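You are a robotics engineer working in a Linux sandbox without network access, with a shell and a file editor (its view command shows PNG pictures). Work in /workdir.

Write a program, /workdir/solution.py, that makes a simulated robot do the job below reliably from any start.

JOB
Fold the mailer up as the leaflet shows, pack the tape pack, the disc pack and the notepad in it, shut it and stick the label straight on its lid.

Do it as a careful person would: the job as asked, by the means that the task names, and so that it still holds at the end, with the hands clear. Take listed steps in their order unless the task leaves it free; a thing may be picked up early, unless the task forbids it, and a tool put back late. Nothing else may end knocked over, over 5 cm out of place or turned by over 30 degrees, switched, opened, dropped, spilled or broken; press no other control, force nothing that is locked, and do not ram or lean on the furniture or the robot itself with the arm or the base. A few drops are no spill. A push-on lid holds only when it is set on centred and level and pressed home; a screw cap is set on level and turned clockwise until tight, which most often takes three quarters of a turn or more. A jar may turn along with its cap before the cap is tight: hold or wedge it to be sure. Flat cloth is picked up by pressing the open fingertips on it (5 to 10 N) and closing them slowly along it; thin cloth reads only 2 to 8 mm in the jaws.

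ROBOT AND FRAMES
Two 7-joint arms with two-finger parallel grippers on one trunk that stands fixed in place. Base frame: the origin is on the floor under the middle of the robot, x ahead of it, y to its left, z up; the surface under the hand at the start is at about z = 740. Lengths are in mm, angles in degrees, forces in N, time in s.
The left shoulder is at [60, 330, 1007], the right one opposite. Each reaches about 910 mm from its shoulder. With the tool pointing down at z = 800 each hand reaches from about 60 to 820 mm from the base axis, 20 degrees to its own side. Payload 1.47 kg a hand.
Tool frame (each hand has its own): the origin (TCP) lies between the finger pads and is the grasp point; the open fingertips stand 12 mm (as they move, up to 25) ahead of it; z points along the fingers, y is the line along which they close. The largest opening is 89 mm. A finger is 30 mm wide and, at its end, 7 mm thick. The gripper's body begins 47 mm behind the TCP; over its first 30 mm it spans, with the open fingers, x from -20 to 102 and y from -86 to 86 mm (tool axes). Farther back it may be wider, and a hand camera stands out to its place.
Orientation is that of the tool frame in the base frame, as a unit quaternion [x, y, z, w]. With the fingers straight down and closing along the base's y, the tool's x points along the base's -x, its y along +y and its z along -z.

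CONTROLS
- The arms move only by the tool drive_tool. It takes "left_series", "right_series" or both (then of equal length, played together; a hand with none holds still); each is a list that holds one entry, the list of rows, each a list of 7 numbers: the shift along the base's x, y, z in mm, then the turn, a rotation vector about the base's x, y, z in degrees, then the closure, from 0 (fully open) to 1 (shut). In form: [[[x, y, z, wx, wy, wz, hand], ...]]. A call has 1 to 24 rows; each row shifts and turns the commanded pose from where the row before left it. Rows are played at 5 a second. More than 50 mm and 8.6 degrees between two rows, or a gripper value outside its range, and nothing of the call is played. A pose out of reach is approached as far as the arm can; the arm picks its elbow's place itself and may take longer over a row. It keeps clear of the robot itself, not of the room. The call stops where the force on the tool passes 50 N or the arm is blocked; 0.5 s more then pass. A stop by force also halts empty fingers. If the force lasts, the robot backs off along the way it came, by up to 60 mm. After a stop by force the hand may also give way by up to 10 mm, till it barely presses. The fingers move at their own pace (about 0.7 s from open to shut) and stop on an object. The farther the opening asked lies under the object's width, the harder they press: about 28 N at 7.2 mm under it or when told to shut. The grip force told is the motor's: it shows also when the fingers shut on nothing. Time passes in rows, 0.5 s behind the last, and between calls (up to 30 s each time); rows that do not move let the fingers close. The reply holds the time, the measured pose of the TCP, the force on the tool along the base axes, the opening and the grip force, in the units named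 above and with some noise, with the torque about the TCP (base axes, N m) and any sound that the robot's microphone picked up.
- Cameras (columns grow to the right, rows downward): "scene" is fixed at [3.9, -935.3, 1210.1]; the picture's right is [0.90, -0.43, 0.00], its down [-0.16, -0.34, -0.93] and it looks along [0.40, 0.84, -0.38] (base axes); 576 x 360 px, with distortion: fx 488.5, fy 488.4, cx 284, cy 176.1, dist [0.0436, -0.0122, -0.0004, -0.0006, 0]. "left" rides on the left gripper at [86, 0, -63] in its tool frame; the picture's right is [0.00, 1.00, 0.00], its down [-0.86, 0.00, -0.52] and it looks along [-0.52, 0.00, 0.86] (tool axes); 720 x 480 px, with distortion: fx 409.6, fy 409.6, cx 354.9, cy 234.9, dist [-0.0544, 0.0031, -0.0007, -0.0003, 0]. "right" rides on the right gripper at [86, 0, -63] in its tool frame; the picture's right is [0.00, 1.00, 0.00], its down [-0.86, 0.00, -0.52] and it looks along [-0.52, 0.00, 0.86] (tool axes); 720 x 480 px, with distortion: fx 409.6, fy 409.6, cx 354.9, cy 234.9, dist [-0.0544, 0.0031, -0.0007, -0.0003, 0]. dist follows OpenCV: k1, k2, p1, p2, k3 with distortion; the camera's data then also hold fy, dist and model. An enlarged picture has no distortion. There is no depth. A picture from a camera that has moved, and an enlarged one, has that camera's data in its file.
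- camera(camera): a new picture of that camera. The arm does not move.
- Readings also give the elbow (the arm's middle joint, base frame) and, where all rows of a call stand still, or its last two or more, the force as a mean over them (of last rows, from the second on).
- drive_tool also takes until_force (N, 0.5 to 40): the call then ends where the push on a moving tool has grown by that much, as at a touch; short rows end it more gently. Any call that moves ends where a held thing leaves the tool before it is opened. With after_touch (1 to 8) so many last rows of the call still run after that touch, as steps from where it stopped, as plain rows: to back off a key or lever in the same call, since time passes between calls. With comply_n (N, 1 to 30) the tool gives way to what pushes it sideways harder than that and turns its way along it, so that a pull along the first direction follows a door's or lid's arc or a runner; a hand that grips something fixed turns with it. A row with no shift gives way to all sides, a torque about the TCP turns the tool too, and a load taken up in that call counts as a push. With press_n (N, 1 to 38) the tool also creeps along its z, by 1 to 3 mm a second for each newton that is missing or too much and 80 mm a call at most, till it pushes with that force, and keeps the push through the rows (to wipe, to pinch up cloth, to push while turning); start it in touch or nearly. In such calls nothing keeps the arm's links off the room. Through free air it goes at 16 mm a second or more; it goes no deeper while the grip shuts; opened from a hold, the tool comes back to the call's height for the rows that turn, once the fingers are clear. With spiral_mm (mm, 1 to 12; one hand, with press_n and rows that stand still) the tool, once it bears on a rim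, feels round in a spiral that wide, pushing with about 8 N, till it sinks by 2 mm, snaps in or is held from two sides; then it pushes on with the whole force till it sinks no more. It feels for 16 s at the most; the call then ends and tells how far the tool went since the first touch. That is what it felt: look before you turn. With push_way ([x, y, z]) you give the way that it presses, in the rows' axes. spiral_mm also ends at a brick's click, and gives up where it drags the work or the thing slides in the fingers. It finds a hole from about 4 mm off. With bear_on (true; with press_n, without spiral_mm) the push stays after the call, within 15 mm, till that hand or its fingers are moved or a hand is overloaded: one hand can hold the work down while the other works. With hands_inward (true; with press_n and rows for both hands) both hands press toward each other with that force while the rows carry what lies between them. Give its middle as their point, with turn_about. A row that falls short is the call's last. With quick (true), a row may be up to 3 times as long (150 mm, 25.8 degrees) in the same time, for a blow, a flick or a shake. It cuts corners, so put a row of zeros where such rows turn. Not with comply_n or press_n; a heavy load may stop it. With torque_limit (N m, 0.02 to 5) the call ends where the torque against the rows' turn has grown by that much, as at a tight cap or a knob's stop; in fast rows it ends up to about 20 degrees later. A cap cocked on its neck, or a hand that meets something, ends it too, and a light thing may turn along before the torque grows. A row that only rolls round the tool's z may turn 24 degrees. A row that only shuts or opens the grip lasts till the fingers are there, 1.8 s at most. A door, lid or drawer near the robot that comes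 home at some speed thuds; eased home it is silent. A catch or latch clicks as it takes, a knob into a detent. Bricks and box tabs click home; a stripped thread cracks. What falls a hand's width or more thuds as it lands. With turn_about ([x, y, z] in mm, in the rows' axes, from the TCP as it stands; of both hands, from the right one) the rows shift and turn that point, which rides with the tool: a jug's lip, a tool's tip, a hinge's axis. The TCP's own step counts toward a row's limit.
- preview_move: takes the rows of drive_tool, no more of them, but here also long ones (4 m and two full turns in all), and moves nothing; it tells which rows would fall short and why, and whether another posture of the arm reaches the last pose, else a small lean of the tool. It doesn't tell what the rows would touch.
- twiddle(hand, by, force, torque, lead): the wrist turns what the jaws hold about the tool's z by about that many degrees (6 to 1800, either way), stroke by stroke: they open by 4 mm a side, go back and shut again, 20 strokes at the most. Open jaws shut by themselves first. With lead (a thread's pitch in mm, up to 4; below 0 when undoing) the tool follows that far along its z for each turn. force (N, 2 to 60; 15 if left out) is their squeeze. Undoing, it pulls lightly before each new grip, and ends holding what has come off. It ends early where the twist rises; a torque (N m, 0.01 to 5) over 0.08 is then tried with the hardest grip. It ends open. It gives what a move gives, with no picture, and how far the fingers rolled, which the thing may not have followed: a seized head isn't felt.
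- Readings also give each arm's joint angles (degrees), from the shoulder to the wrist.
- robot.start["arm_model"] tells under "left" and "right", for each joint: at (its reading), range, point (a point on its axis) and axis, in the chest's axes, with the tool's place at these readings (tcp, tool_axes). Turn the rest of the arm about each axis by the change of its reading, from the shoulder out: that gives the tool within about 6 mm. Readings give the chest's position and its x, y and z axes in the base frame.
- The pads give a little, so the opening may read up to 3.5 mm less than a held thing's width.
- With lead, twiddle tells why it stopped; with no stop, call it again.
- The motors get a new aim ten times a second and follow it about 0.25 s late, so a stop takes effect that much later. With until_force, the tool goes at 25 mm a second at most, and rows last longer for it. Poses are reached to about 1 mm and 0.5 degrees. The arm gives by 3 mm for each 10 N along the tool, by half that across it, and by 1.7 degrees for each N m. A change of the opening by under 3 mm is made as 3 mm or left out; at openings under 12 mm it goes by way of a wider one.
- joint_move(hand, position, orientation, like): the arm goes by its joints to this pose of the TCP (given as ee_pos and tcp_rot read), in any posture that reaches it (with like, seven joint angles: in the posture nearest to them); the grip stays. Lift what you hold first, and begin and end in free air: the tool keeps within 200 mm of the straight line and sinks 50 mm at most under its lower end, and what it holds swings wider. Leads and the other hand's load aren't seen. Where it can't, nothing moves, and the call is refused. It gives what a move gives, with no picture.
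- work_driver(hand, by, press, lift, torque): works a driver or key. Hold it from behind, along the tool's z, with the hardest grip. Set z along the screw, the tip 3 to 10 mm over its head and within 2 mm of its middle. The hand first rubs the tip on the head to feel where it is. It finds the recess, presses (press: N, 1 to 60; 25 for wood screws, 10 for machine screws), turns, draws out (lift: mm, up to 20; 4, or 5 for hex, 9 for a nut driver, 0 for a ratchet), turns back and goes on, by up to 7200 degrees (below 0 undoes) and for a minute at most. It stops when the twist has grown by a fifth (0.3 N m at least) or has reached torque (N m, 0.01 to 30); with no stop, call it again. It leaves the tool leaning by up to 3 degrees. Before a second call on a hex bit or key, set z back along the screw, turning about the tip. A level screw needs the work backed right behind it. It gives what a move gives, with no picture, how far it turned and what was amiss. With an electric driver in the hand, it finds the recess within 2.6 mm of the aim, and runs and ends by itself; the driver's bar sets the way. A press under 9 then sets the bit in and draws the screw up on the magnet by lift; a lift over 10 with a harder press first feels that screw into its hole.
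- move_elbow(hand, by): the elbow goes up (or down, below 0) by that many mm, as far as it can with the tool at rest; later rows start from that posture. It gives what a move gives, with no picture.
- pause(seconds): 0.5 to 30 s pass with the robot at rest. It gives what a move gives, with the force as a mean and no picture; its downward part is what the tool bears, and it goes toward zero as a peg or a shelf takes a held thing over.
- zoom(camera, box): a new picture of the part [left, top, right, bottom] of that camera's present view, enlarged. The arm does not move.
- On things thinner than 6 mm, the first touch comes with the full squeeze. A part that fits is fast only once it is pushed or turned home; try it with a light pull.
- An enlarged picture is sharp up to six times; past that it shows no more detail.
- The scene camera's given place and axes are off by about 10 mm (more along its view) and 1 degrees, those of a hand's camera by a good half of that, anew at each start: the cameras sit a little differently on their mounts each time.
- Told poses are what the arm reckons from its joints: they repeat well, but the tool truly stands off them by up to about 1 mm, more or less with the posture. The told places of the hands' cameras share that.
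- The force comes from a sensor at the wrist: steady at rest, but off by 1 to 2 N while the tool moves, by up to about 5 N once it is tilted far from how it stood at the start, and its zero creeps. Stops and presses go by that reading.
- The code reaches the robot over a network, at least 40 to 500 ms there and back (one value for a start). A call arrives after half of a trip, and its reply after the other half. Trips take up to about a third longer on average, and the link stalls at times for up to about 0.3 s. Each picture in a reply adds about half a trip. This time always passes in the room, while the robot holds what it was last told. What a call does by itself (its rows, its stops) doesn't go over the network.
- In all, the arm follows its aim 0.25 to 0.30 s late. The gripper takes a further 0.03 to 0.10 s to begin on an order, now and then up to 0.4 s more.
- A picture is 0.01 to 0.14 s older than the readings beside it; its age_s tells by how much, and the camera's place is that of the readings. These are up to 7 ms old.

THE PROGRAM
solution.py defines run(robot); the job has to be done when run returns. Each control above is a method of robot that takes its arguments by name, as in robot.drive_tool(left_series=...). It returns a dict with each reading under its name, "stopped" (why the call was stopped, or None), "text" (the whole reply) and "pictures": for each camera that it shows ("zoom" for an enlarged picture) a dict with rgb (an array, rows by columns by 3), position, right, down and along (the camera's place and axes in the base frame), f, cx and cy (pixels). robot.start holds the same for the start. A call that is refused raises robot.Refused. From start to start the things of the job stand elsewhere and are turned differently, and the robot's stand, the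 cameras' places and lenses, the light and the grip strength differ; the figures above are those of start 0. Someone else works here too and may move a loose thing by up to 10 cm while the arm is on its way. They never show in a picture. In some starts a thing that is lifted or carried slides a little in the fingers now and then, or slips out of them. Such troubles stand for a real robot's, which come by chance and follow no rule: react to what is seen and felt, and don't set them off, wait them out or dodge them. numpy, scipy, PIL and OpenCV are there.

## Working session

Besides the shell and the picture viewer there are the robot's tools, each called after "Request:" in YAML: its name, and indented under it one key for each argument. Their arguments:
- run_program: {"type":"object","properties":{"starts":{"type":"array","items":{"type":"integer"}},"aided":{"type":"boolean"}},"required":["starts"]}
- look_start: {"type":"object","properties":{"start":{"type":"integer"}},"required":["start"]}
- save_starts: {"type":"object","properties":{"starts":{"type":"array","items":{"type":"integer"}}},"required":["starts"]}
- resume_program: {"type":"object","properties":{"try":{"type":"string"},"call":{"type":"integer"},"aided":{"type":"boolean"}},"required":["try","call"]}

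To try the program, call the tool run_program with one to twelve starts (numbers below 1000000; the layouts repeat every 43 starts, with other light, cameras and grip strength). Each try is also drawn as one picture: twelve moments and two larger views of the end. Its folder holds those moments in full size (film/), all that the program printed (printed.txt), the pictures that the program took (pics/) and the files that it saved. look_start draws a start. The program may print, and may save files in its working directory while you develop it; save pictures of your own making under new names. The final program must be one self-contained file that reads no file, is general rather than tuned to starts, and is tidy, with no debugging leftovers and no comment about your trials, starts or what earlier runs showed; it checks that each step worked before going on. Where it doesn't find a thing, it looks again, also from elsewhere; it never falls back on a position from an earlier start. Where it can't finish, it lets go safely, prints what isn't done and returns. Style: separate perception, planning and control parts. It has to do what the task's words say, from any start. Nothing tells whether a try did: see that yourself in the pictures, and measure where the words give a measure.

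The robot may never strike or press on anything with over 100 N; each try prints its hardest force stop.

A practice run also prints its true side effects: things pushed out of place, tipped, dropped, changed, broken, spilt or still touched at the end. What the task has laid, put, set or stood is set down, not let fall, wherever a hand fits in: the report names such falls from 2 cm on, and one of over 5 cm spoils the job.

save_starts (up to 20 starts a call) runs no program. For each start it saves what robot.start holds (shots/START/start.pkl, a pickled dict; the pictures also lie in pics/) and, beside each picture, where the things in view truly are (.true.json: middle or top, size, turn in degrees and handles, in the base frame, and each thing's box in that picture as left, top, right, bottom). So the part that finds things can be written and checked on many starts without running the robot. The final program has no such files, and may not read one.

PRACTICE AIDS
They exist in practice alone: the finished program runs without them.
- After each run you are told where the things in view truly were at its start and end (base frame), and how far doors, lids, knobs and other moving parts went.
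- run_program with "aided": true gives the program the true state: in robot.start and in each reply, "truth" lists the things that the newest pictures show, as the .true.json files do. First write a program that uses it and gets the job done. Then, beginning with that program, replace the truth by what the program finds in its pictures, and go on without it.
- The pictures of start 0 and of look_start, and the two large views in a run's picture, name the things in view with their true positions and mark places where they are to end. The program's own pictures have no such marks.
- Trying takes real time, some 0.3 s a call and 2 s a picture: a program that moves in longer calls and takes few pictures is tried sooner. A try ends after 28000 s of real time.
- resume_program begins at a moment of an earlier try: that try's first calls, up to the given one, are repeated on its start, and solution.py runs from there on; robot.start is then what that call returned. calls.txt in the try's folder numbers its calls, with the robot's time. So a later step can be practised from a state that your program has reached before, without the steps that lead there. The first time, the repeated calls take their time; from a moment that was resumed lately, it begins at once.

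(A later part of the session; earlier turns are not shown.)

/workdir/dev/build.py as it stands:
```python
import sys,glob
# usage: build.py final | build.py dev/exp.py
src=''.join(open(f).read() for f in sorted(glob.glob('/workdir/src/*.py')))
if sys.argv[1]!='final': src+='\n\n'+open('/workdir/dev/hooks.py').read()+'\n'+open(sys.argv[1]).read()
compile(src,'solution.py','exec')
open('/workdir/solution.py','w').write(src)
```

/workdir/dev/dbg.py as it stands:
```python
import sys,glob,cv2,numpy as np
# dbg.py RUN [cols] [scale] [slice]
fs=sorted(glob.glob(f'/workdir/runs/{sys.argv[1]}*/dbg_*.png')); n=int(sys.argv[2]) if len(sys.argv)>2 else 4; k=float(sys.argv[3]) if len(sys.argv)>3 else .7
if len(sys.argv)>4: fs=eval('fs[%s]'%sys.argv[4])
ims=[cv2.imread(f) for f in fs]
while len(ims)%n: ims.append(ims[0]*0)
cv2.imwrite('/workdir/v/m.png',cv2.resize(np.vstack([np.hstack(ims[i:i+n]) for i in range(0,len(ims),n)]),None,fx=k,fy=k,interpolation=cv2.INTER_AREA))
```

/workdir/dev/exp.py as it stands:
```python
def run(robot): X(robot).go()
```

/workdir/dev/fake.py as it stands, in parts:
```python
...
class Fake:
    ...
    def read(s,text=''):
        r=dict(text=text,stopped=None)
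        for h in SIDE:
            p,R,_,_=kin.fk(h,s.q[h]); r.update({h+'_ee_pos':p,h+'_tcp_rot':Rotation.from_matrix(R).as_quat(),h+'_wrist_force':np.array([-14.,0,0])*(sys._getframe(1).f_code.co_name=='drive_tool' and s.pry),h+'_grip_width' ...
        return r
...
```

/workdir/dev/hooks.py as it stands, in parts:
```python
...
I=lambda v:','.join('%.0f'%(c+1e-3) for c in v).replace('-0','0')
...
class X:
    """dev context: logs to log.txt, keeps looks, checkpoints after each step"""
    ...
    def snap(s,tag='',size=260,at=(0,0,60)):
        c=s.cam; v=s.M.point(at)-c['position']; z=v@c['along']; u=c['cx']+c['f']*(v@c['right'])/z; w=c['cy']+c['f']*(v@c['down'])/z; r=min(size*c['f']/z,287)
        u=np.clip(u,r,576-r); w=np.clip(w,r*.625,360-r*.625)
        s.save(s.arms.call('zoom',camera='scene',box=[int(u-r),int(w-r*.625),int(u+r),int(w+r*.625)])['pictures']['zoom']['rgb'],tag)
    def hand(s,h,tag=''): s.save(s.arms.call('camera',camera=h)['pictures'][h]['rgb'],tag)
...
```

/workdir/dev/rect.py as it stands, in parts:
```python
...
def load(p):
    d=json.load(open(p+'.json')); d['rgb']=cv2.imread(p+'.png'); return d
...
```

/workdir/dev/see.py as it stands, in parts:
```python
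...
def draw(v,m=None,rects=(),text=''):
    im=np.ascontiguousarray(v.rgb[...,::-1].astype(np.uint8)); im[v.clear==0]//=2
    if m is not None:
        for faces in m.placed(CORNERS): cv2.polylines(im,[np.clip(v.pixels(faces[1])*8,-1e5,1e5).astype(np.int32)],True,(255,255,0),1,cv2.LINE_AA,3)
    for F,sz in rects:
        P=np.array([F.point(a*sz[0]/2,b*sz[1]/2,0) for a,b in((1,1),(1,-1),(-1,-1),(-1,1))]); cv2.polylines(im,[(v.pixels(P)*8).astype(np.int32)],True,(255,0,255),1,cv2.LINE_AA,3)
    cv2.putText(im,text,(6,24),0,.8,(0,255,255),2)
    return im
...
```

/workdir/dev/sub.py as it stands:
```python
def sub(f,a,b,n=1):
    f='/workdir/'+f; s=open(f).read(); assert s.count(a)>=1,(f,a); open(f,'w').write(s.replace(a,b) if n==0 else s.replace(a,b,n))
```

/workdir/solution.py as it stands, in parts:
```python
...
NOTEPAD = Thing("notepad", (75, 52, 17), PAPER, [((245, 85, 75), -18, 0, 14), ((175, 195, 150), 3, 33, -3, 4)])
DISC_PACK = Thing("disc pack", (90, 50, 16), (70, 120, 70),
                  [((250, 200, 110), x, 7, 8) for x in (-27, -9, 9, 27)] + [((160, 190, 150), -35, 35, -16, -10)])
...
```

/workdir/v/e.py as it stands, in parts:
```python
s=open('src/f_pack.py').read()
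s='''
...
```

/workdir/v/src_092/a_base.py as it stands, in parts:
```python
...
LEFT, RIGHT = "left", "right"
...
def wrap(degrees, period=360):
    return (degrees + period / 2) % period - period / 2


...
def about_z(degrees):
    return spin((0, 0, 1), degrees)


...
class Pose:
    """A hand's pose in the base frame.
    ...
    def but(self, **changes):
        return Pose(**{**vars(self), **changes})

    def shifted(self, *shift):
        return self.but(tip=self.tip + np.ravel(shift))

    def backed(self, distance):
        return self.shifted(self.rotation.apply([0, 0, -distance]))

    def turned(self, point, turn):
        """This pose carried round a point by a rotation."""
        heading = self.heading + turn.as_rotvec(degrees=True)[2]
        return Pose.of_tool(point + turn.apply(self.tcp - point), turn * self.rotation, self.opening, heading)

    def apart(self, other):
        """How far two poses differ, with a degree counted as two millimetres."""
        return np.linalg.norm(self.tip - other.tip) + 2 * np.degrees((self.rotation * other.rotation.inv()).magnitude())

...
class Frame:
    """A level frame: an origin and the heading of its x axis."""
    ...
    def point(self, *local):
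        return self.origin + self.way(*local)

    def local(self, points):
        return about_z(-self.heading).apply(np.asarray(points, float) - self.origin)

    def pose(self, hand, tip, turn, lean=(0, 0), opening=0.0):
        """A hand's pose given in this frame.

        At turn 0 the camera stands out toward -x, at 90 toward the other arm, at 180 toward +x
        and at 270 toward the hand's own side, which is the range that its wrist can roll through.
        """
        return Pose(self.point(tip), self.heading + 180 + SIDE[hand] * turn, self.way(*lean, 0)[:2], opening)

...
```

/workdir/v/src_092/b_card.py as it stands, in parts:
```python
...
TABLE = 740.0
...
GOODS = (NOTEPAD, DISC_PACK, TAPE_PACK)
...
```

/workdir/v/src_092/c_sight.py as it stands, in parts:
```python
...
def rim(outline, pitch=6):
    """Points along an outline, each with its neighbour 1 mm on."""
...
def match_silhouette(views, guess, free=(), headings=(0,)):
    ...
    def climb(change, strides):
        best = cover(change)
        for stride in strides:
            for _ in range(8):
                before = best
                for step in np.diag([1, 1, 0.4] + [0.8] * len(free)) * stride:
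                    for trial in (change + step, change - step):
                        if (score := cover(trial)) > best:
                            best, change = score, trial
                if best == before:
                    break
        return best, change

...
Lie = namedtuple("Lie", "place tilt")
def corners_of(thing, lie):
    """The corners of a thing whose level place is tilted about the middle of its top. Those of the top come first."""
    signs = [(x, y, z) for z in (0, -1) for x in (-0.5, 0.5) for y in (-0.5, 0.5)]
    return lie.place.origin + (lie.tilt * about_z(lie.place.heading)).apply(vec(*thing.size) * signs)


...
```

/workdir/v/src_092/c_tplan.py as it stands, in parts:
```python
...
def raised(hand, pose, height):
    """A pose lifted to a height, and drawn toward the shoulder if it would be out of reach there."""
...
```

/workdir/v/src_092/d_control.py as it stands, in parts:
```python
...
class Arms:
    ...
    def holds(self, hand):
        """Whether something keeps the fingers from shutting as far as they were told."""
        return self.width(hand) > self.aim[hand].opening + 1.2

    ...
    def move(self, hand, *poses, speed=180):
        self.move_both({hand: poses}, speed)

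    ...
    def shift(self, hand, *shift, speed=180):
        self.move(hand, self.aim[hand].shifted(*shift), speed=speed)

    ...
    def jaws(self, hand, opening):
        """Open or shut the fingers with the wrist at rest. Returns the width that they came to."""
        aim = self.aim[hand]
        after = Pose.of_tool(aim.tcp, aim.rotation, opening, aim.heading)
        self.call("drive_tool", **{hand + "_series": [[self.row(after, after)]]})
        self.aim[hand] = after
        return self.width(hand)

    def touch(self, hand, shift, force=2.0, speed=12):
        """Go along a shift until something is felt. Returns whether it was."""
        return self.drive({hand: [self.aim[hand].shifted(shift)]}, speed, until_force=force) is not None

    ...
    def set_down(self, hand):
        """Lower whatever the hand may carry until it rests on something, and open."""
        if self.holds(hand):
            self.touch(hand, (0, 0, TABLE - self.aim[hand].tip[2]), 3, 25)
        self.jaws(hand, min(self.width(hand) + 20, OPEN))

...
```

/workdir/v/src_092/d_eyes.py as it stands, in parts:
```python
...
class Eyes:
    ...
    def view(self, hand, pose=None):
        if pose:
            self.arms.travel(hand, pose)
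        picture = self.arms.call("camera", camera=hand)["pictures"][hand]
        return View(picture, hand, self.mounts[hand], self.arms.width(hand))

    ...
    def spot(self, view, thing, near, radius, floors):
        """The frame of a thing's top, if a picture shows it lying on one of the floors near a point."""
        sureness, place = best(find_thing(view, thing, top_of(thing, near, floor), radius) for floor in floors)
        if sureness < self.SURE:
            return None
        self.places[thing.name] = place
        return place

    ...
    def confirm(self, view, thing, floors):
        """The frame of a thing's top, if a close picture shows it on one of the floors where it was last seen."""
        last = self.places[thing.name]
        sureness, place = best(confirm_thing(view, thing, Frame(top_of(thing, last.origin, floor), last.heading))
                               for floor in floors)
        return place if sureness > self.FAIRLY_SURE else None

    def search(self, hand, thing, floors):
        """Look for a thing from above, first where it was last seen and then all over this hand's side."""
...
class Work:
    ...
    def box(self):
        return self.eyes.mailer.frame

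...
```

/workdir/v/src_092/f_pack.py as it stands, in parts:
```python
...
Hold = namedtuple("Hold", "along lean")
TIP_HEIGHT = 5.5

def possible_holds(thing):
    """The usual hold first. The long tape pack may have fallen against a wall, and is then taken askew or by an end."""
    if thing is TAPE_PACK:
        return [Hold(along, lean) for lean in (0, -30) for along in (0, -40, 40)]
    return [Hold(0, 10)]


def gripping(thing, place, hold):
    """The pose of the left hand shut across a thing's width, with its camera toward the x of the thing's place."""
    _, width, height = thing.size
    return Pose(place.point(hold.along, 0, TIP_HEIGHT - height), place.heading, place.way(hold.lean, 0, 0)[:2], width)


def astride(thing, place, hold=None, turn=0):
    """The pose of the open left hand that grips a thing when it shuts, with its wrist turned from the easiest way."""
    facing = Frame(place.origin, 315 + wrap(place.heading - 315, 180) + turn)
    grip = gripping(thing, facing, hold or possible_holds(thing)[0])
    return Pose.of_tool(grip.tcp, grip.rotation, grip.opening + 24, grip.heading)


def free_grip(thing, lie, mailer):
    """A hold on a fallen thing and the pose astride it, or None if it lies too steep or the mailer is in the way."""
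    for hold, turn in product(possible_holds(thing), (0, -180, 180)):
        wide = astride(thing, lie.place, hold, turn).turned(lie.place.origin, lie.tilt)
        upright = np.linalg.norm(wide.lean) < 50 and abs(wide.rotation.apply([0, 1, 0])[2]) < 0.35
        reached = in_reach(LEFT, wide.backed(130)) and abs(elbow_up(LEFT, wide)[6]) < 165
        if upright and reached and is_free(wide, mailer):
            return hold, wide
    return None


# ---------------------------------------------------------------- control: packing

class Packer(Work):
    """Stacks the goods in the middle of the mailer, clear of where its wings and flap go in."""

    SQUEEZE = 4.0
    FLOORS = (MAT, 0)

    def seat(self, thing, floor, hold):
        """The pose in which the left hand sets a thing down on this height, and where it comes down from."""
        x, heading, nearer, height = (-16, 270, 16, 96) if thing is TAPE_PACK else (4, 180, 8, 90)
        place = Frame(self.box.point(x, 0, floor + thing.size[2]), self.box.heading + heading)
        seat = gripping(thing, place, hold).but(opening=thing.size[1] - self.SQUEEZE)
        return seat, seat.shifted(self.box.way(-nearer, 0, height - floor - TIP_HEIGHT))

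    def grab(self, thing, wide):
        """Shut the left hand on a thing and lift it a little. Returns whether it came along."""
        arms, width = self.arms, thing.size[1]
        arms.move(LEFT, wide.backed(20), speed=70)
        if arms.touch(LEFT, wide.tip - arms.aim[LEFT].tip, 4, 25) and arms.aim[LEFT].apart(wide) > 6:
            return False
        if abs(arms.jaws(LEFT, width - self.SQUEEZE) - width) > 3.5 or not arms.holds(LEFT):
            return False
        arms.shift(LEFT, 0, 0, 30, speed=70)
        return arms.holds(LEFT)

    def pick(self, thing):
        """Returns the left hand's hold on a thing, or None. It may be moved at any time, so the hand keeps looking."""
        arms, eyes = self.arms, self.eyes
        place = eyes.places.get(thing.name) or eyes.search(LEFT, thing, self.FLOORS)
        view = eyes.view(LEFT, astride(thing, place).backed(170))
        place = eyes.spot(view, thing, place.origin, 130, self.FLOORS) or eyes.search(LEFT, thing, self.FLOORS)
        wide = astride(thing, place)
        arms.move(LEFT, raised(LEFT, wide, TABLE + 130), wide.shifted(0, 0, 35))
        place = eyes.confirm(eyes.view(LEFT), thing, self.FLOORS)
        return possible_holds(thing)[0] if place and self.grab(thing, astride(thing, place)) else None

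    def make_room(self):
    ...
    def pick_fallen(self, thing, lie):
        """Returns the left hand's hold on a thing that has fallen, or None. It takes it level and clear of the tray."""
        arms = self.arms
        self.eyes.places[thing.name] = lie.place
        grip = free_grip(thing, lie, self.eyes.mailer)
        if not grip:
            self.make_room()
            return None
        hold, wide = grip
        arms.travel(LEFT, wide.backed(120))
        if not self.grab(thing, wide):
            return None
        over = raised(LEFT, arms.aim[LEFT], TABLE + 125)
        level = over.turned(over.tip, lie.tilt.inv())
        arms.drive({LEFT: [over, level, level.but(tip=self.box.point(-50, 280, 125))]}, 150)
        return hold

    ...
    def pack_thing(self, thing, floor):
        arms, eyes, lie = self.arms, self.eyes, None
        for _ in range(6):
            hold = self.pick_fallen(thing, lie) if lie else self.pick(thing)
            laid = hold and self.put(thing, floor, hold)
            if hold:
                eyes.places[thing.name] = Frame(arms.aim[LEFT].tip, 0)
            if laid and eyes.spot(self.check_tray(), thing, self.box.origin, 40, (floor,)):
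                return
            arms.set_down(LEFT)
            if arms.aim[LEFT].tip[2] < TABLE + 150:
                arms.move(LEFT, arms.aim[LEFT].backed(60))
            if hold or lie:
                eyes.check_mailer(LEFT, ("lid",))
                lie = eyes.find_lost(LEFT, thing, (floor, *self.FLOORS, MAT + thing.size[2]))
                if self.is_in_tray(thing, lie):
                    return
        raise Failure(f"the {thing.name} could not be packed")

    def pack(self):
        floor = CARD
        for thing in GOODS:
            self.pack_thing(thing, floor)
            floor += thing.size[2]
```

```bash
cd /workdir && cat dev/sub.py && python3 - <<'E'
exec(open('dev/sub.py').read())
f='src/f_pack.py'
sub(f,'''            return hold, wide
    return None

''','''            return hold, wide
    return None


def way_out(thing, place, neighbours):
    """How to free a thing that lies too near a neighbour for a finger to get between them, or None if it does not.

    Returns, in the frame of its place, the end at which there is room soonest, how far from its middle
    the fingers pass the neighbour there, and the side to draw it to.
    """
    length, width, height = thing.size
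    tops = [corners_of(other, Lie(where, Rotation.identity()))[[0, 1, 3, 2]] for other, where in neighbours]
    x, y, z = place.local(np.reshape([rim(top, 3)[:, 0] for top in tops][0] if tops else [], (-1, 3))).T
    near = (abs(x) < length) & (abs(y) < width / 2 + 22) & (z > TIP_HEIGHT - height)
    if not (near & (abs(x) < 20)).any():
        return None
    end = -np.copysign(1, x[near].min() + x[near].max())
    return end, (end * x[near]).max() + 21, -np.copysign(1, y[near].mean())

''')
sub(f,'''    x, y, z = place.local(np.reshape([rim(top, 3)[:, 0] for top in tops][0] if tops else [], (-1, 3))).T
''','''    x, y, z = place.local(np.reshape([pair[0] for top in tops for pair in rim(top, 3)], (-1, 3))).T
''')
sub(f,'''    def grab(self, thing, wide):
        """Shut the left hand on a thing and lift it a little. Returns whether it came along."""
        arms, width = self.arms, thing.size[1]
        arms.move(LEFT, wide.backed(20), speed=70)
        if arms.touch(LEFT, wide.tip - arms.aim[LEFT].tip, 4, 25) and arms.aim[LEFT].apart(wide) > 6:
            return False
        if abs(arms.jaws(LEFT, width - self.SQUEEZE) - width) > 3.5 or not arms.holds(LEFT):
            return False
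        arms.shift(LEFT, 0, 0, 30, speed=70)
        return arms.holds(LEFT)
''','''    def sink(self, pose):
        """Feel down to a pose with the left hand. Returns whether nothing was in the way."""
        arms = self.arms
        arms.move(LEFT, pose.backed(20), speed=70)
        return not arms.touch(LEFT, pose.tip - arms.aim[LEFT].tip, 4, 25) or arms.aim[LEFT].apart(pose) <= 6

    def grab(self, thing, wide, shift=(0, 0, 30)):
        """Shut the left hand on a thing and lift or shift it a little. Returns whether it came along."""
        arms, width = self.arms, thing.size[1]
        if not self.sink(wide) or abs(arms.jaws(LEFT, width - self.SQUEEZE) - width) > 3.5 or not arms.holds(LEFT):
            return False
        arms.shift(LEFT, shift, speed=70)
        return arms.holds(LEFT)

    def draw_aside(self, thing, place):
        """If a thing is crowded, push it on till an end sticks out and draw it away by this. Returns whether it was."""
        arms, places, (length, width, _) = self.arms, self.eyes.places, thing.size
        place = Frame(place.origin, arms.aim[LEFT].heading + wrap(place.heading - arms.aim[LEFT].heading, 180))
        way = way_out(thing, place, [(other, places[other.name]) for other in after(thing) if other.name in places])
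        if not way:
            return False
        end, past, side = way
        if past > length / 2:
            behind = gripping(thing, place, Hold(-end * (length / 2 + 22), 0)).but(opening=20)
            arms.move(LEFT, behind.backed(35))
            if not self.sink(behind):
                return True
            pushed = behind.shifted(place.way(end * (past - length / 2 + 7), 0, 0))
            arms.move(LEFT, pushed, pushed.shifted(place.way(-end * 5, 0, 35)), speed=40)
        wide = gripping(thing, place, Hold(end * past, 0)).but(opening=width + 24)
        arms.move(LEFT, wide.backed(35))
        self.grab(thing, wide, place.way(0, side * 26, 0))
        arms.jaws(LEFT, width + 20)
        return True
''')
sub(f,'''        wide = astride(thing, place)
        arms.move(LEFT, raised(LEFT, wide, TABLE + 130), wide.shifted(0, 0, 35))
        place = eyes.confirm(eyes.view(LEFT), thing, self.FLOORS)
        return possible_holds(thing)[0] if place and self.grab(thing, astride(thing, place)) else None
''','''        for other in after(thing):
            eyes.spot(view, other, place.origin, 130, self.FLOORS)
        wide = astride(thing, place)
        arms.move(LEFT, raised(LEFT, wide, TABLE + 130), wide.shifted(0, 0, 35))
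        place = eyes.confirm(eyes.view(LEFT), thing, self.FLOORS)
        if not place or self.draw_aside(thing, place) or not self.grab(thing, astride(thing, place)):
            return None
        return possible_holds(thing)[0]
''')
sub(f,'''        if not self.grab(thing, wide):
            return None
        over =''','''        is_level = lie.tilt.magnitude() < 0.15
        if is_level and self.draw_aside(thing, lie.place) or not self.grab(thing, wide):
            return None
        over =''')
sub(f,'for _ in range(6):','for _ in range(8):')
sub(f,'''def possible_holds(thing):''','''def after(thing):
    """The goods that are packed later than a thing."""
    return GOODS[GOODS.index(thing) + 1:]


def possible_holds(thing):''')
E
grep -n "after\b" src/*.py | head -20; grep -n "def rim" -A10 src/c_sight.py; sed -n 205,222p runs/093_start326/calls.txt; ls runs | grep -E "^09[12]"; cat dev/drv.py | head -60
```

```text
def sub(f,a,b,n=1):
    f='/workdir/'+f; s=open(f).read(); assert s.count(a)>=1,(f,a); open(f,'w').write(s.replace(a,b) if n==0 else s.replace(a,b,n))
src/d_control.py:66:    def row(before, after):
src/d_control.py:67:        turn = (after.rotation * before.rotation.inv()).as_rotvec(degrees=True)
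src/d_control.py:68:        closure = np.clip(1 - after.opening / OPEN, 0, 1)
src/d_control.py:69:        return [float(value) for value in (*(after.tcp - before.tcp), *turn, closure)]
src/d_control.py:151:        after = Pose.of_tool(aim.tcp, aim.rotation, opening, aim.heading)
src/d_control.py:152:        self.call("drive_tool", **{hand + "_series": [[self.row(after, after)]]})
src/d_control.py:153:        self.aim[hand] = after
src/f_pack.py:10:def after(thing):
src/f_pack.py:95:        way = way_out(thing, place, [(other, places[other.name]) for other in after(thing) if other.name in places])
src/f_pack.py:118:        for other in after(thing):
99:def rim(outline, pitch=6):
100-    """Points along an outline, each with its neighbour 1 mm on."""
101-    corners = np.array(outline, float)
102-    points = []
103-    for start, end in zip(corners, np.roll(corners, -1, 0)):
104-        length = np.linalg.norm(end - start)
105-        for along in np.arange(min(pitch, length) / 2, length - 1, pitch):
106-            points.append([start + (end - start) * (along + ahead) / length for ahead in (0, 1)])
107-    return np.array(points)
108-
109-
205 412.8 s drive_tool
206 414.0 s drive_tool
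207 414.9 s drive_tool
208 416.1 s drive_tool
209 417.8 s drive_tool
210 420.4 s joint_move
211 423.9 s drive_tool
212 425.4 s drive_tool
213 426.9 s drive_tool
214 428.5 s drive_tool
215 434.5 s joint_move
216 436.0 s drive_tool
217 436.1 s camera
218 441.0 s joint_move
219 442.2 s drive_tool
220 442.4 s camera
221 445.2 s drive_tool
222 445.3 s camera
091_start157
092_start172
092_start181
092_start183
092_start197
092_start199
092_start200
092_start201
092_start204
092_start206
092_start210
092_start213
092_start214
"""development driver: truth, checkpoints, debug pictures"""
import glob, pickle, os, numpy as np, cv2
np.set_printoptions(precision=1,suppress=True,linewidth=220)
class Dev:
    def __init__(s,robot,offset=0):
        s.r=robot; s.start=robot.start; s.Refused=robot.Refused; s.n=offset; s.T={}; s.seen=set(); s.note(robot.start); s.k=0
    def note(s,r):
        if r.get('truth'):
            s.seen={t['name'] for t in r['truth']}
            for t in r['truth']: s.T[t['name']]=t
    def __getattr__(s,name):
        def f(**k):
            try: r=getattr(s.r,name)(**k)
            except s.Refused as err: print('   >>',s.n,'REFUSED',name,str(err)[:200],file=s.log); raise
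            s.n+=1; s.note(r)
            if 'left_ee_pos' in r:
                with open('rec.pkl','ab') as fh: pickle.dump((s.n,name,k,{a:b for a,b in r.items() if a not in('pictures','truth')}),fh)
            if name in('drive_tool','joint_move','pause','move_elbow'):
                extra=[l for l in r['text'].split('\n') if not l.startswith(('time','left_','right_','chest','left joints','right joints')) and 'as much as was asked' not in l and not l.startswith('stops so far')]
                if extra: print('   >>',s.n,' | '.join(extra)[:260],file=s.log)
            return r
        return f
SHORT={'front wall':'F','back wall':'B','lid':'Lid','tuck flap':'T'}
def angles(d):
    o=[]
    for n,t in sorted(d.T.items()):
        if 'now' in t and abs(t['now'])>.9:
            m=n[7:]; o.append(SHORT.get(m) or m[0]+''.join(w[0] for w in m.split()[1:]).upper())
            o[-1]+=('=' if n in d.seen else '?')+'%.0f'%t['now']
    return ' '.join(o)
```

```bash
cd /workdir && sed -i 's/def after(thing)/def later_than(thing)/; s/in after(thing)/in later_than(thing)/' src/f_pack.py && python3 - <<'E'
exec(open('dev/sub.py').read())
sub('src/f_pack.py','''        way = way_out(thing, place, [(other, places[other.name]) for other in later_than(thing) if other.name in places])
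''','''        neighbours = [(other, places[other.name]) for other in later_than(thing) if other.name in places]
        way = way_out(thing, place, neighbours)
''')
E
awk 'length>120{print FILENAME": "FNR}' src/*.py; echo "def run(robot): X(robot).go(7)" > dev/exp7.py; python3 dev/build.py dev/exp7.py; grep -l "CONF.*None" runs/0[6-9]*/log.txt | head -40; for d in runs/09[2]*/log.txt runs/08[0-7]*/log.txt runs/07*/log.txt; do grep -H -E "CONF.*None" $d; done | head -30; python3 - <<'E'
exec(open('/workdir/solution.py').read().split('import sys,traceback')[0])
n=Frame((485,359,765),-87); d=Frame((421,333,764),-92)
print(way_out(NOTEPAD,n,[(DISC_PACK,d)]), way_out(NOTEPAD,n,[]), way_out(NOTEPAD,Frame((520,336,765),-83),[(DISC_PACK,d)]),way_out(NOTEPAD,Frame((475,336,765),-92),[(DISC_PACK,d)]))
E
```

```text
runs/060_start78/log.txt
runs/061_start73/log.txt
runs/071_start106/log.txt
runs/071_start125/log.txt
runs/083_start104/log.txt
runs/083_start96/log.txt
runs/083_start97/log.txt
runs/084_start154/log.txt
runs/084_start162/log.txt
runs/083_start104/log.txt:207 CONF notepad None
runs/083_start96/log.txt:207 CONF notepad None
runs/083_start97/log.txt:251 CONF tape pack None
runs/084_start154/log.txt:236 CONF disc pack None
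runs/084_start162/log.txt:236 CONF disc pack None
runs/071_start106/log.txt:231 CONF disc pack None
runs/071_start125/log.txt:231 CONF disc pack None
(np.float64(-1.0), np.float64(41.86298069746934), np.float64(1.0)) None None (np.float64(-1.0), np.float64(61.11725469700771), np.float64(1.0))
```

```bash
cd /workdir && for r in 060_start78 061_start73 071_start106 071_start125 083_start104 083_start96 083_start97 084_start154 084_start162; do python3 - $r <<'E'
import sys,glob,pickle,numpy as np
sys.path.insert(0,'dev')
r=sys.argv[1]
import re
n=int(re.search(r'(\d+) CONF.*None',open(f'runs/{r}/log.txt').read()).group(1))
L=sorted(glob.glob(f'runs/{r}/look_*.pkl'))
try:
    a=[f for f in L if int(f.split('look_')[1][:3])<n][-1]; b=[f for f in L if int(f.split('look_')[1][:3])>n][0]
    A,B=(pickle.load(open(f,'rb'))['T'] for f in (a,b))
    print(r,*[f"{g[:4]} {np.round(A[g]['centre'][:2])} {A[g]['yaw']:.0f}->{np.round(B[g]['centre'][:2])} {B[g]['yaw']:.0f};" for g in('notepad','disc pack','tape pack') if g in A])
except Exception as e: print(r,e)
E
done
```

```text
060_start78 note [478. -37.] -179->[478. -37.] -179; disc [478. -38.] -179->[478. -38.] -179; tape [361. 337.] -94->[418. 337.] -87;
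061_start73 note [476. -68.] -179->[476. -68.] -179; disc [476. -68.] -179->[476. -68.] -179; tape [402. 243.] -87->[465. 226.] -84;
071_start106 note [477. -71.] -179->[477. -71.] -179; disc [417. 240.] -95->[492. 258.] -94; tape [317. 242.] -88->[317. 242.] -88;
071_start125 note [462. -40.] 180->[462. -40.] 180; disc [407. 386.] -92->[450. 356.] -92; tape [307. 382.] -85->[307. 382.] -85;
083_start104 note [652. 344.] -84->[645. 314.] -83; disc [552. 343.] -93->[552. 343.] -93; tape [452. 341.] -86->[452. 341.] -86;
083_start96 note [540. 195.] -85->[547. 158.] -86; disc [440. 195.] -94->[440. 195.] -94; tape [340. 195.] -87->[340. 195.] -87;
083_start97 note [477. -74.] 179->[477. -74.] 179; disc [478. -73.] 179->[478. -73.] 179; tape [291. 335.] -84->[361. 336.] -90;
084_start154 note [473. -72.] -180->[473. -72.] -180; disc [420. 333.] -92->[491. 304.] -98; tape [320. 330.] -85->[320. 330.] -85;
084_start162 note [478. -71.] 0->[478. -71.] 0; disc [547. 289.] 83->[487. 284.] 80; tape [647. 283.] 90->[647. 283.] 90;
```

Request:
run_program:
  starts: [326]
  aided: true

```text
start 326: the program ran to its end; ended at 624 s after 325 calls; force stops 0; side effects: none; picture: runs/094_start326/film.png
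truly, at the start (base frame, mm): mailer middle [398.0, -43.0, 741.0], turned -107.0 degrees; tape pack middle [320.0, 330.0, 756.0], turned -85.0 degrees; mailer inside top [402.0, -44.0, 743.0], turned -107.0 degrees; disc pack middle [420.0, 333.0, 756.0], turned -92.0 degrees; notepad middle [520.0, 336.0, 756.0], turned -83.0 degrees; label middle [369.0, -386.0, 815.0], turned -102.0 degrees; mailer back wall middle [492.0, -72.0, 741.0], turned to -0.0 degrees (shut 90.0, open 0.0); mailer right back ear middle [453.0, -193.0, 741.0], turned to 0.0 degrees (shut 90.0, open 0.0); mailer right outer wall middle [357.0, -177.0, 741.0], turned to 0.0 degrees (shut 90.0, open 0.0); mailer lid middle [584.0, -100.0, 741.0], turned to -0.0 degrees (shut 90.0, open 0.0); mailer right lid wing middle [550.0, -214.0, 741.0], turned to 0.0 degrees (shut 90.0, open 0.0); mailer right wall top middle [346.0, -215.0, 741.0], turned to 0.0 degrees (shut 90.0, open 0.0); mailer front wall middle [305.0, -15.0, 741.0], turned to 0.0 degrees (shut 90.0, open 0.0); mailer right inner wall middle [334.0, -253.0, 741.0], turned to 0.0 degrees (shut 90.0, open 0.0); goods board middle [420.0, 333.0, 744.0], turned -88.0 degrees; mailer right front ear middle [268.0, -137.0, 741.0], turned to -0.0 degrees (shut 90.0, open 0.0)
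truly, at the end (base frame, mm): mailer middle [471.0, -71.0, 741.0], turned -90.0 degrees; tape pack middle [453.0, -72.0, 784.0], turned -90.0 degrees; mailer inside top [475.0, -71.0, 743.0], turned -90.0 degrees; disc pack middle [475.0, -72.0, 768.0], turned -180.0 degrees; notepad middle [473.0, -71.0, 751.0], turned 180.0 degrees; label middle [369.0, -386.0, 815.0], turned -102.0 degrees; mailer tuck flap middle [532.0, -71.0, 967.0], turned to -0.0 degrees (shut 90.0, open 0.0); mailer left lid wing middle [532.0, 48.0, 875.0], turned to 1.2 degrees (shut 90.0, open 0.0); mailer lid middle [532.0, -71.0, 874.0], turned to -0.1 degrees (shut 90.0, open 0.0); mailer left wall top middle [471.0, 29.0, 814.0], turned to 90.6 degrees (shut 90.0, open 0.0); mailer left outer wall middle [471.0, 33.0, 778.0], turned to 89.6 degrees (shut 90.0, open 0.0); mailer left inner wall middle [471.0, 26.0, 778.0], turned to 88.8 degrees (shut 90.0, open 0.0); label feeder middle [405.0, -393.0, 777.0], turned -102.0 degrees; mailer right lid wing middle [532.0, -190.0, 875.0], turned to -0.4 degrees (shut 90.0, open 0.0); mailer back wall middle [532.0, -71.0, 778.0], turned to 90.0 degrees (shut 90.0, open 0.0); mailer front wall middle [409.0, -70.0, 778.0], turned to 89.3 degrees (shut 90.0, open 0.0)
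truly, parts that move: mailer back wall turns from 90 (shut) to 0 (open) degrees: -0 at the start, -0 to 145.2 on the way, 90 at the end; mailer right back ear turns from 90 (shut) to 0 (open) degrees: 0 at the start, -7.5 to 149.3 on the way, 89.6 at the end; mailer right outer wall turns from 90 (shut) to 0 (open) degrees: 0 at the start, 0 to 90.1 on the way, 89.6 at the end; mailer lid turns from 90 (shut) to 0 (open) degrees: -0 at the start, -0.8 to 11.4 on the way, -0.1 at the end; mailer right lid wing turns from 90 (shut) to 0 (open) degrees: 0 at the start, -1.8 to 0.1 on the way, -0.4 at the end; mailer right wall top turns from 90 (shut) to 0 (open) degrees: 0 at the start, 0 to 98.2 on the way, 90.7 at the end; mailer front wall turns from 90 (shut) to 0 (open) degrees: 0 at the start, 0 to 149.3 on the way, 89.3 at the end; mailer right inner wall turns from 90 (shut) to 0 (open) degrees: 0 at the start, 0 to 108.3 on the way, 88.7 at the end
DONE 7
```

```bash
cd /workdir && grep -n "^CK" runs/094_start326/log.txt; awk '/^== pack/{p=1} p' runs/094_start326/log.txt | sed -E 's/ E\(.*\)J\([^)]*\)//' | cut -c1-150 | head -60
```

```text
29:CK 0 31 t 47.6 box 398,-44 -17
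62:CK 1 62 t 101.6 box 388,-40 0
106:CK 2 101 t 192.7 box 429,-50 -1
141:CK 3 134 t 255.8 box 450,-21 0
170:CK 4 161 t 308.8 box 457,-57 0
203:CK 5 191 t 373.0 box 459,-56 -0
242:CK 6 227 t 452.3 box 469,-71 0
347:CK 7 325 t 623.3 box 469,-72 0
== pack
228 pick* L(54,375,315)F(0,0,0)w89.0g0  M(2,0,1) -0 t0
229 pick L(53,375,187)F(0,0,0)w76.2g0  
230 SPOT pick notepad (array([ 0.1, -1.4]), '0.0')
230 SPOT pick disc pack (array([ 0.9, -1.7]), '0.0')
230 SPOT pick tape pack None
231 pick L(52,405,54)F(0,0,0)w76.2g0  
232 CONF notepad ('0.64', array([-0.5, -0. ,  0. ]))
233 sink L(51,402,39)F(0,0,0)w76.2g0  
234 sink L(52,406,19)F(-1,0,0)w76.2g0  
235 grab L(52,406,19)F(0,0,0)w51.8g21  
236 grab L(51,406,43)F(0,0,-1)w51.8g20  
   >> 237 stopped in row 6 (left hand): the held thing left the tool; the commanded pose is now the measured one
237 put L(30,379,91)F(0,0,0)w48.3g0  
238 pack_thing L(29,379,91)F(0,0,0)w68.5g0  
239 pack_thing L(29,371,154)F(0,0,0)w68.5g0  
240 pack_thing L(28,370,310)F(0,0,0)w68.5g0  
241 pack_thing* L(10,114,317)F(0,0,0)w68.5g0  
242 pack_thing L(10,114,325)F(0,0,0)w89.0g0  
243 SEE pack_thing ag 0.98 err [2.4 0.5] -0.0 moved 0,0 lid -0/-0
244 pack_thing* L(0,424,310)F(0,0,0)w89.0g0  M(2,1,1) -0 t0
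245 pack_thing L(-1,423,300)F(0,0,0)w89.0g0  
247 pack_thing L(-1,424,310)F(0,0,0)w89.0g0  
248 pack_thing* L(-70,354,309)F(0,0,0)w89.0g0  
249 pack_thing L(-71,354,301)F(0,0,0)w89.0g0  
251 pack_thing L(-70,354,310)F(0,0,0)w89.0g0  
252 pack_thing* L(30,524,309)F(0,0,0)w89.0g0  
253 pack_thing L(29,523,301)F(0,0,0)w89.0g0  
255 pack_thing L(30,524,310)F(0,0,0)w89.0g0  
256 pack_thing* L(29,375,309)F(0,0,0)w89.0g0  
257 pack_thing L(30,374,300)F(0,0,0)w89.0g0  
258 SPOT pack_thing notepad (array([-0.9,  0.5]), '0.0')
259 pick_fallen L(29,375,310)F(0,0,0)w89.0g0  
260 pick_fallen* L(41,373,314)F(0,0,0)w89.0g0  
261 pick_fallen L(40,375,134)F(0,0,0)w76.5g0  
262 sink L(42,392,33)F(0,0,0)w76.5g0  
263 sink L(41,395,14)F(0,0,0)w76.5g0  
264 grab L(42,394,16)F(1,1,3)w51.8g20  
265 grab L(42,396,38)F(0,0,-1)w51.8g20  
266 pick_fallen L(-50,280,125)F(0,0,0)w51.8g20  
267 put L(-50,280,90)F(0,0,-1)w51.8g20  
268 put L(-5,-1,90)F(0,0,-1)w51.8g20  
269 put L(5,0,24)F(0,0,0)w51.8g20  
270 put L(4,0,5)F(0,0,0)w51.8g20  
271 put L(4,0,5)F(0,0,0)w62.1g0  
272 put L(-4,1,90)F(0,0,0)w62.1g0  
273 put L(-45,100,115)F(0,0,0)w62.1g0  
274 check_tray L(-45,100,309)F(0,0,0)w62.1g0  
275 check_tray* L(10,114,316)F(-1,0,0)w62.1g0  
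276 check_tray L(10,114,325)F(0,0,0)w88.3g0  
277 SEE check_tray ag 0.98 err [2.5 0.6] 0.0 moved 0,0 lid -1/-0
277 SPOT pack_thing notepad (array([-2. , -0.9]), '0.0')
278 pick* L(-49,371,316)F(0,0,0)w88.3g0  M(3,1,1) 0 t0
279 pick L(-49,372,185)F(-1,0,0)w74.2g0  
280 SPOT pick disc pack (array([-0.6, -1.2]), '0.0')
280 SPOT pick tape pack (array([ 0.4, -1.9]), '0.0')
281 pick L(-48,402,53)F(0,0,0)w73.9g0  
282 CONF disc pack None
283 pack_thing L(-48,402,54)F(0,0,0)w89.0g0  
284 pack_thing L(-49,391,118)F(0,0,0)w89.0g0  
```

```bash
cd /workdir && awk '/^== pack/{p=1} p' runs/094_start326/log.txt | sed -E 's/ E\(.*\)J\([^)]*\)//' | cut -c1-150 | sed -n 60,110p
cat > dev/exp_crowd.py <<'E'
def run(robot):
    par=eval(open('/workdir/v/par.txt').read())
    x=X(robot,resume=(par['run'],'6')); a,e=x.arms,x.eyes; P=Packer(a,e,x.site)
    pick=P.pick; draw=P.draw_aside; todo=dict(par['cases']); G={g.name:g for g in GOODS}
    def true(n): t=x.d.T[n]; return Frame(np.array(t['centre'])+(0,0,G[n].size[2]/2),t['yaw'])
    def show(tag): print(x.d.n,tag,*['%s %s %.0f t%.0f;'%(n[:4],I(true(n).origin),true(n).heading,x.d.T[n]['tilt']) for n in G])
    def crowded(thing):
        if thing.name in todo:
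            gap,along,turn=todo.pop(thing.name); other=later_than(thing)[0]
            hold=None
            while not hold: hold=pick(thing)
            t,o=true(thing.name),true(other.name); s=np.sign(o.local(t.origin)[1])
            goal=o.point(along,s*(gap+(thing.size[1]+other.size[1])/2),0)
            h=a.aim[LEFT]; h=h.turned(h.tip,about_z(wrap(o.heading+turn-t.heading,180)))
            far=o.point(along,s*(30+(thing.size[1]+other.size[1])/2),0)
            a.move(LEFT,h.shifted(*(far-t.origin)[:2],0),speed=70); a.set_down(LEFT); a.shift(LEFT,0,0,40)
            x.hand(LEFT,'set'); t=true(thing.name); way=o.way(0,s,0)
            push=Pose(t.origin+way*(thing.size[1]/2+7+6)+(0,0,TIP_HEIGHT-thing.size[2]),h.heading,(0,0),0)
            a.move(LEFT,push.backed(40),push,speed=80); a.shift(LEFT,-way*(6+(t.origin-goal)@way),speed=30); a.shift(LEFT,way*5+(0,0,60))
            x.hand(LEFT,'pushed'); show('made')
        return pick(thing)
    def drawn(thing,place):
        r=draw(thing,place)
        if r: x.hand(LEFT,'drawn'); show('drawn')
        return r
    P.pick,P.draw_aside=crowded,drawn
    try: P.pack(); x.hand(LEFT,'end')
    except Failure as f: print('FAILED',x.d.n,f); x.snap('fail',200)
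    for g in GOODS: t=x.d.T[g.name]; print(g.name,I(P.box.local(t['centre'])),t['yaw'],t['tilt'])
E
echo "dict(run='094_start326',cases={'notepad':(11,-24,5),'disc pack':(3,0,0)})" > v/par.txt; python3 dev/build.py dev/exp_crowd.py
```

```text
284 pack_thing L(-49,391,118)F(0,0,0)w89.0g0  
285 pick L(-49,391,310)F(0,0,0)w89.0g0  
286 pick* L(-49,372,315)F(-1,0,0)w89.0g0  
287 pick L(-50,373,186)F(0,0,0)w73.9g0  
288 SPOT pick disc pack (array([-1.3, -0.9]), '0.0')
288 SPOT pick tape pack None
289 pick L(42,420,54)F(0,0,0)w73.9g0  
290 CONF disc pack ('0.85', array([1. , 0.5, 0. ]))
291 sink L(43,415,38)F(-1,0,0)w73.9g0  
292 sink L(43,419,19)F(0,0,0)w73.9g0  
293 grab L(42,419,20)F(0,0,0)w49.6g6  
294 grab L(43,420,43)F(0,0,0)w49.6g7  
295 put L(-50,281,90)F(0,0,-1)w49.6g7  
296 put L(-4,0,89)F(0,0,0)w49.6g6  
297 put L(4,0,42)F(-1,0,0)w49.6g6  
298 put L(4,0,25)F(-1,0,1)w49.6g6  
299 put L(4,0,25)F(0,0,0)w60.5g0  
300 put L(-4,1,90)F(0,0,0)w60.2g0  
301 put L(-45,101,114)F(0,0,0)w60.2g0  
302 check_tray L(-44,99,311)F(0,0,0)w60.2g0  
303 check_tray* L(10,114,316)F(0,0,0)w60.5g0  
304 check_tray L(10,114,325)F(0,0,0)w89.0g0  
305 SEE check_tray ag 0.97 err [2.4 0.7] -0.0 moved 0,0 lid -0/-0
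305 SPOT pack_thing disc pack (array([-1.4, -0.4]), '1.0')
306 pick* L(-147,400,317)F(0,0,0)w89.0g0  M(2,1,1) -0 t0
307 pick L(-147,399,188)F(0,0,0)w69.4g0  
308 SPOT pick tape pack (array([-0.2, -1.4]), '0.0')
309 pick L(-148,400,53)F(0,0,0)w69.4g0  
310 CONF tape pack ('0.73', array([-1. , -0.5,  0. ]))
311 sink L(-148,402,39)F(0,0,0)w69.1g0  
312 sink L(-148,401,17)F(0,0,0)w69.1g0  
313 grab L(-147,401,18)F(0,0,0)w44.8g6  
314 grab L(-148,401,42)F(0,0,0)w44.8g6  
315 put L(-50,280,90)F(0,0,0)w44.8g6  
316 put L(-32,1,96)F(0,1,-1)w44.8g6  
317 put L(-16,0,58)F(0,0,0)w44.8g6  
318 put L(-16,-1,41)F(0,0,0)w44.8g6  
319 put L(-16,-1,41)F(0,0,0)w55.0g0  
320 put L(-33,0,95)F(0,0,0)w55.0g0  
321 put L(-45,100,116)F(0,0,0)w55.0g0  
322 check_tray L(-45,100,310)F(0,0,0)w55.0g0  
323 check_tray* L(10,114,315)F(0,0,0)w55.0g0  
324 check_tray L(10,114,324)F(0,0,0)w89.0g0  
325 SEE check_tray ag 0.97 err [2.4 0.6] -0.0 moved 0,0 lid -0/-0
325 SPOT pack_thing tape pack (array([-1.8, -0.7]), '0.0')
CK 7 325 t 623.3 box 469,-72 0
```

Request:
resume_program:
  try: "094_start326"
  call: 227
  aided: true

```text
start 326: the program ran to its end; ended at 704 s after 149 calls; force stops 0; side effects: none; picture: runs/095_start326/film.png
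truly, at the start (base frame, mm): mailer middle [398.0, -43.0, 741.0], turned -107.0 degrees; tape pack middle [320.0, 330.0, 756.0], turned -85.0 degrees; mailer inside top [402.0, -44.0, 743.0], turned -107.0 degrees; disc pack middle [420.0, 333.0, 756.0], turned -92.0 degrees; notepad middle [520.0, 336.0, 756.0], turned -83.0 degrees; label middle [369.0, -386.0, 815.0], turned -102.0 degrees; mailer back wall middle [492.0, -72.0, 741.0], turned to -0.0 degrees (shut 90.0, open 0.0); mailer right back ear middle [453.0, -193.0, 741.0], turned to 0.0 degrees (shut 90.0, open 0.0); mailer right outer wall middle [357.0, -177.0, 741.0], turned to 0.0 degrees (shut 90.0, open 0.0); mailer lid middle [584.0, -100.0, 741.0], turned to -0.0 degrees (shut 90.0, open 0.0); mailer right lid wing middle [550.0, -214.0, 741.0], turned to 0.0 degrees (shut 90.0, open 0.0); mailer right wall top middle [346.0, -215.0, 741.0], turned to 0.0 degrees (shut 90.0, open 0.0); mailer front wall middle [305.0, -15.0, 741.0], turned to 0.0 degrees (shut 90.0, open 0.0); mailer right inner wall middle [334.0, -253.0, 741.0], turned to 0.0 degrees (shut 90.0, open 0.0); goods board middle [420.0, 333.0, 744.0], turned -88.0 degrees; mailer right front ear middle [268.0, -137.0, 741.0], turned to -0.0 degrees (shut 90.0, open 0.0)
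truly, at the end (base frame, mm): mailer middle [471.0, -71.0, 741.0], turned -90.0 degrees; tape pack middle [454.0, -72.0, 784.0], turned -90.0 degrees; disc pack middle [474.0, -71.0, 768.0], turned -180.0 degrees; notepad middle [474.0, -72.0, 751.0], turned 180.0 degrees; label middle [369.0, -386.0, 815.0], turned -102.0 degrees; mailer tuck flap middle [532.0, -71.0, 967.0], turned to -0.0 degrees (shut 90.0, open 0.0); mailer left lid wing middle [532.0, 48.0, 875.0], turned to 1.2 degrees (shut 90.0, open 0.0); mailer lid middle [532.0, -71.0, 874.0], turned to -0.1 degrees (shut 90.0, open 0.0); mailer left wall top middle [471.0, 29.0, 814.0], turned to 90.6 degrees (shut 90.0, open 0.0); mailer left outer wall middle [471.0, 33.0, 778.0], turned to 89.6 degrees (shut 90.0, open 0.0); mailer left inner wall middle [471.0, 26.0, 778.0], turned to 88.8 degrees (shut 90.0, open 0.0); label feeder middle [405.0, -393.0, 777.0], turned -102.0 degrees; mailer right lid wing middle [532.0, -190.0, 875.0], turned to -0.4 degrees (shut 90.0, open 0.0); mailer back wall middle [532.0, -71.0, 778.0], turned to 90.0 degrees (shut 90.0, open 0.0); mailer front wall middle [409.0, -70.0, 778.0], turned to 89.3 degrees (shut 90.0, open 0.0); mailer right wall top middle [470.0, -171.0, 814.0], turned to 90.7 degrees (shut 90.0, open 0.0)
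truly, parts that move: mailer back wall turns from 90 (shut) to 0 (open) degrees: -0 at the start, -0 to 145.2 on the way, 90 at the end; mailer right back ear turns from 90 (shut) to 0 (open) degrees: 0 at the start, -7.5 to 149.3 on the way, 89.6 at the end; mailer right outer wall turns from 90 (shut) to 0 (open) degrees: 0 at the start, 0 to 90.1 on the way, 89.6 at the end; mailer lid turns from 90 (shut) to 0 (open) degrees: -0 at the start, -0.8 to 11.4 on the way, -0.1 at the end; mailer right lid wing turns from 90 (shut) to 0 (open) degrees: 0 at the start, -1.8 to 0.1 on the way, -0.4 at the end; mailer right wall top turns from 90 (shut) to 0 (open) degrees: 0 at the start, 0 to 98.2 on the way, 90.7 at the end; mailer front wall turns from 90 (shut) to 0 (open) degrees: 0 at the start, 0 to 149.3 on the way, 89.3 at the end; mailer right inner wall turns from 90 (shut) to 0 (open) degrees: 0 at the start, 0 to 108.3 on the way, 88.7 at the end
245 made note 476,354,765 -87 t0; disc 420,333,764 -92 t0; tape 320,330,765 -85 t0;
262 drawn note 502,364,765 -87 t0; disc 420,333,764 -92 t0; tape 320,330,765 -85 t0;
315 made note 474,-72,760 180 t0; disc 364,333,764 -84 t0; tape 316,329,765 -84 t0;
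332 drawn note 474,-72,760 180 t0; disc 393,306,764 -84 t0; tape 316,329,765 -84 t0;
notepad 5,0,11 180.0 0
disc pack 5,1,28 -180.0 0
tape pack -15,0,44 -90.0 0
```

```bash
cd /workdir && python3 dev/dbg.py 095 4 0.8; grep -E "draw|sink|grab|SPOT|CONF|>>" runs/095_start326/log.txt | sed -E 's/ E\(.*\)J\([^)]*\)//' | cut -c1-130 | head -70
```

```text
230 SPOT pick notepad (array([ 0. , -0.9]), '0.0')
230 SPOT pick disc pack (array([ 0.9, -1.3]), '0.0')
230 SPOT pick tape pack None
232 CONF notepad ('0.65', array([0., 0., 0.]))
233 sink L(51,401,39)F(0,0,0)w76.2g0  
234 sink L(52,406,19)F(0,0,0)w76.2g0  
235 grab L(52,406,19)F(0,0,0)w51.8g20  
236 grab L(52,408,42)F(0,0,-1)w51.8g20  
249 SPOT pick notepad (array([ 0.4, -1.7]), '0.0')
249 SPOT pick disc pack (array([ 0.9, -1.4]), '0.0')
249 SPOT pick tape pack None
251 CONF notepad ('0.67', array([-0.5, -0.5,  0. ]))
252 draw_aside L(10,365,49)F(0,0,0)w20.5g0  
253 sink L(10,365,33)F(-1,0,0)w20.5g0  
254 sink L(10,364,14)F(0,0,0)w20.5g0  
255 draw_aside L(10,376,48)F(0,0,0)w20.5g0  
256 draw_aside L(5,472,49)F(0,0,0)w76.5g0  
257 sink L(5,470,34)F(0,0,0)w76.5g0  
258 sink L(5,471,13)F(0,0,0)w76.5g0  
259 grab L(5,471,13)F(0,0,0)w51.8g20  
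260 grab L(31,472,7)F(-1,0,4)w51.8g20  
261 draw_aside L(31,472,6)F(0,0,0)w72.0g0  
268 SPOT pick notepad (array([-0.5, -0.9]), '0.0')
268 SPOT pick disc pack (array([ 0.6, -1. ]), '0.0')
268 SPOT pick tape pack None
270 CONF notepad None
276 SPOT pick notepad None
280 SPOT pick notepad (array([-0.4, -0.1]), '0.5')
280 SPOT pick disc pack (array([ 1. , -1.4]), '0.0')
280 SPOT pick tape pack None
282 CONF notepad ('0.67', array([ 0.5, -0. ,  0. ]))
283 sink L(45,366,39)F(0,0,0)w77.4g0  
284 sink L(45,370,18)F(0,0,0)w77.4g0  
285 grab L(45,370,18)F(0,0,0)w51.8g20  
286 grab L(45,371,43)F(0,0,-1)w51.8g20  
297 SPOT pack_thing notepad (array([-2.2, -0.4]), '0.0')
300 SPOT pick disc pack (array([-0. , -1.4]), '0.0')
300 SPOT pick tape pack (array([ 0.9, -1.5]), '0.0')
302 CONF disc pack ('0.87', array([0.5, 0.5, 0. ]))
303 sink L(-49,398,39)F(0,0,0)w74.2g0  
304 sink L(-48,402,19)F(0,0,0)w74.2g0  
305 grab L(-48,402,19)F(0,0,0)w49.6g6  
306 grab L(-47,403,43)F(0,0,0)w49.6g6  
319 SPOT pick disc pack (array([-0.8, -1.3]), '-0.5')
319 SPOT pick tape pack (array([ 0.9, -1.4]), '0.0')
321 CONF disc pack ('0.87', array([0., 0., 0.]))
322 draw_aside L(-112,469,48)F(0,0,0)w19.8g0  
323 sink L(-113,469,33)F(0,0,0)w19.8g0  
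324 sink L(-112,469,14)F(0,0,0)w19.8g0  
325 draw_aside L(-109,438,50)F(0,0,0)w19.8g0  
326 draw_aside L(-98,330,48)F(0,0,0)w73.6g0  
327 sink L(-98,329,34)F(0,0,0)w73.6g0  
328 sink L(-97,328,14)F(0,0,0)w73.6g0  
329 grab L(-97,328,14)F(-1,0,0)w49.6g7  
330 grab L(-72,330,8)F(-2,0,3)w49.6g7  
331 draw_aside L(-71,330,7)F(0,0,0)w70.1g0  
338 SPOT pick disc pack (array([-0.9, -0.9]), '0.0')
338 SPOT pick tape pack (array([ 0.3, -0.9]), '0.0')
340 CONF disc pack ('0.88', array([ 0.5, -0. ,  0. ]))
341 sink L(-76,371,39)F(0,0,0)w74.2g0  
342 sink L(-76,375,18)F(0,0,0)w74.2g0  
343 grab L(-76,375,18)F(0,0,0)w49.6g6  
344 grab L(-77,377,42)F(0,0,-1)w49.6g6  
355 SPOT pack_thing disc pack (array([-1.7,  0.5]), '0.5')
358 SPOT pick tape pack (array([-0.2, -0.4]), '0.0')
360 CONF tape pack ('0.73', array([-0.5, -0. ,  0. ]))
361 sink L(-152,401,38)F(0,0,0)w68.8g0  
362 sink L(-153,401,18)F(0,0,0)w68.5g0  
363 grab L(-154,401,18)F(0,0,0)w44.5g8  
364 grab L(-152,400,43)F(0,0,-1)w44.5g7  
```

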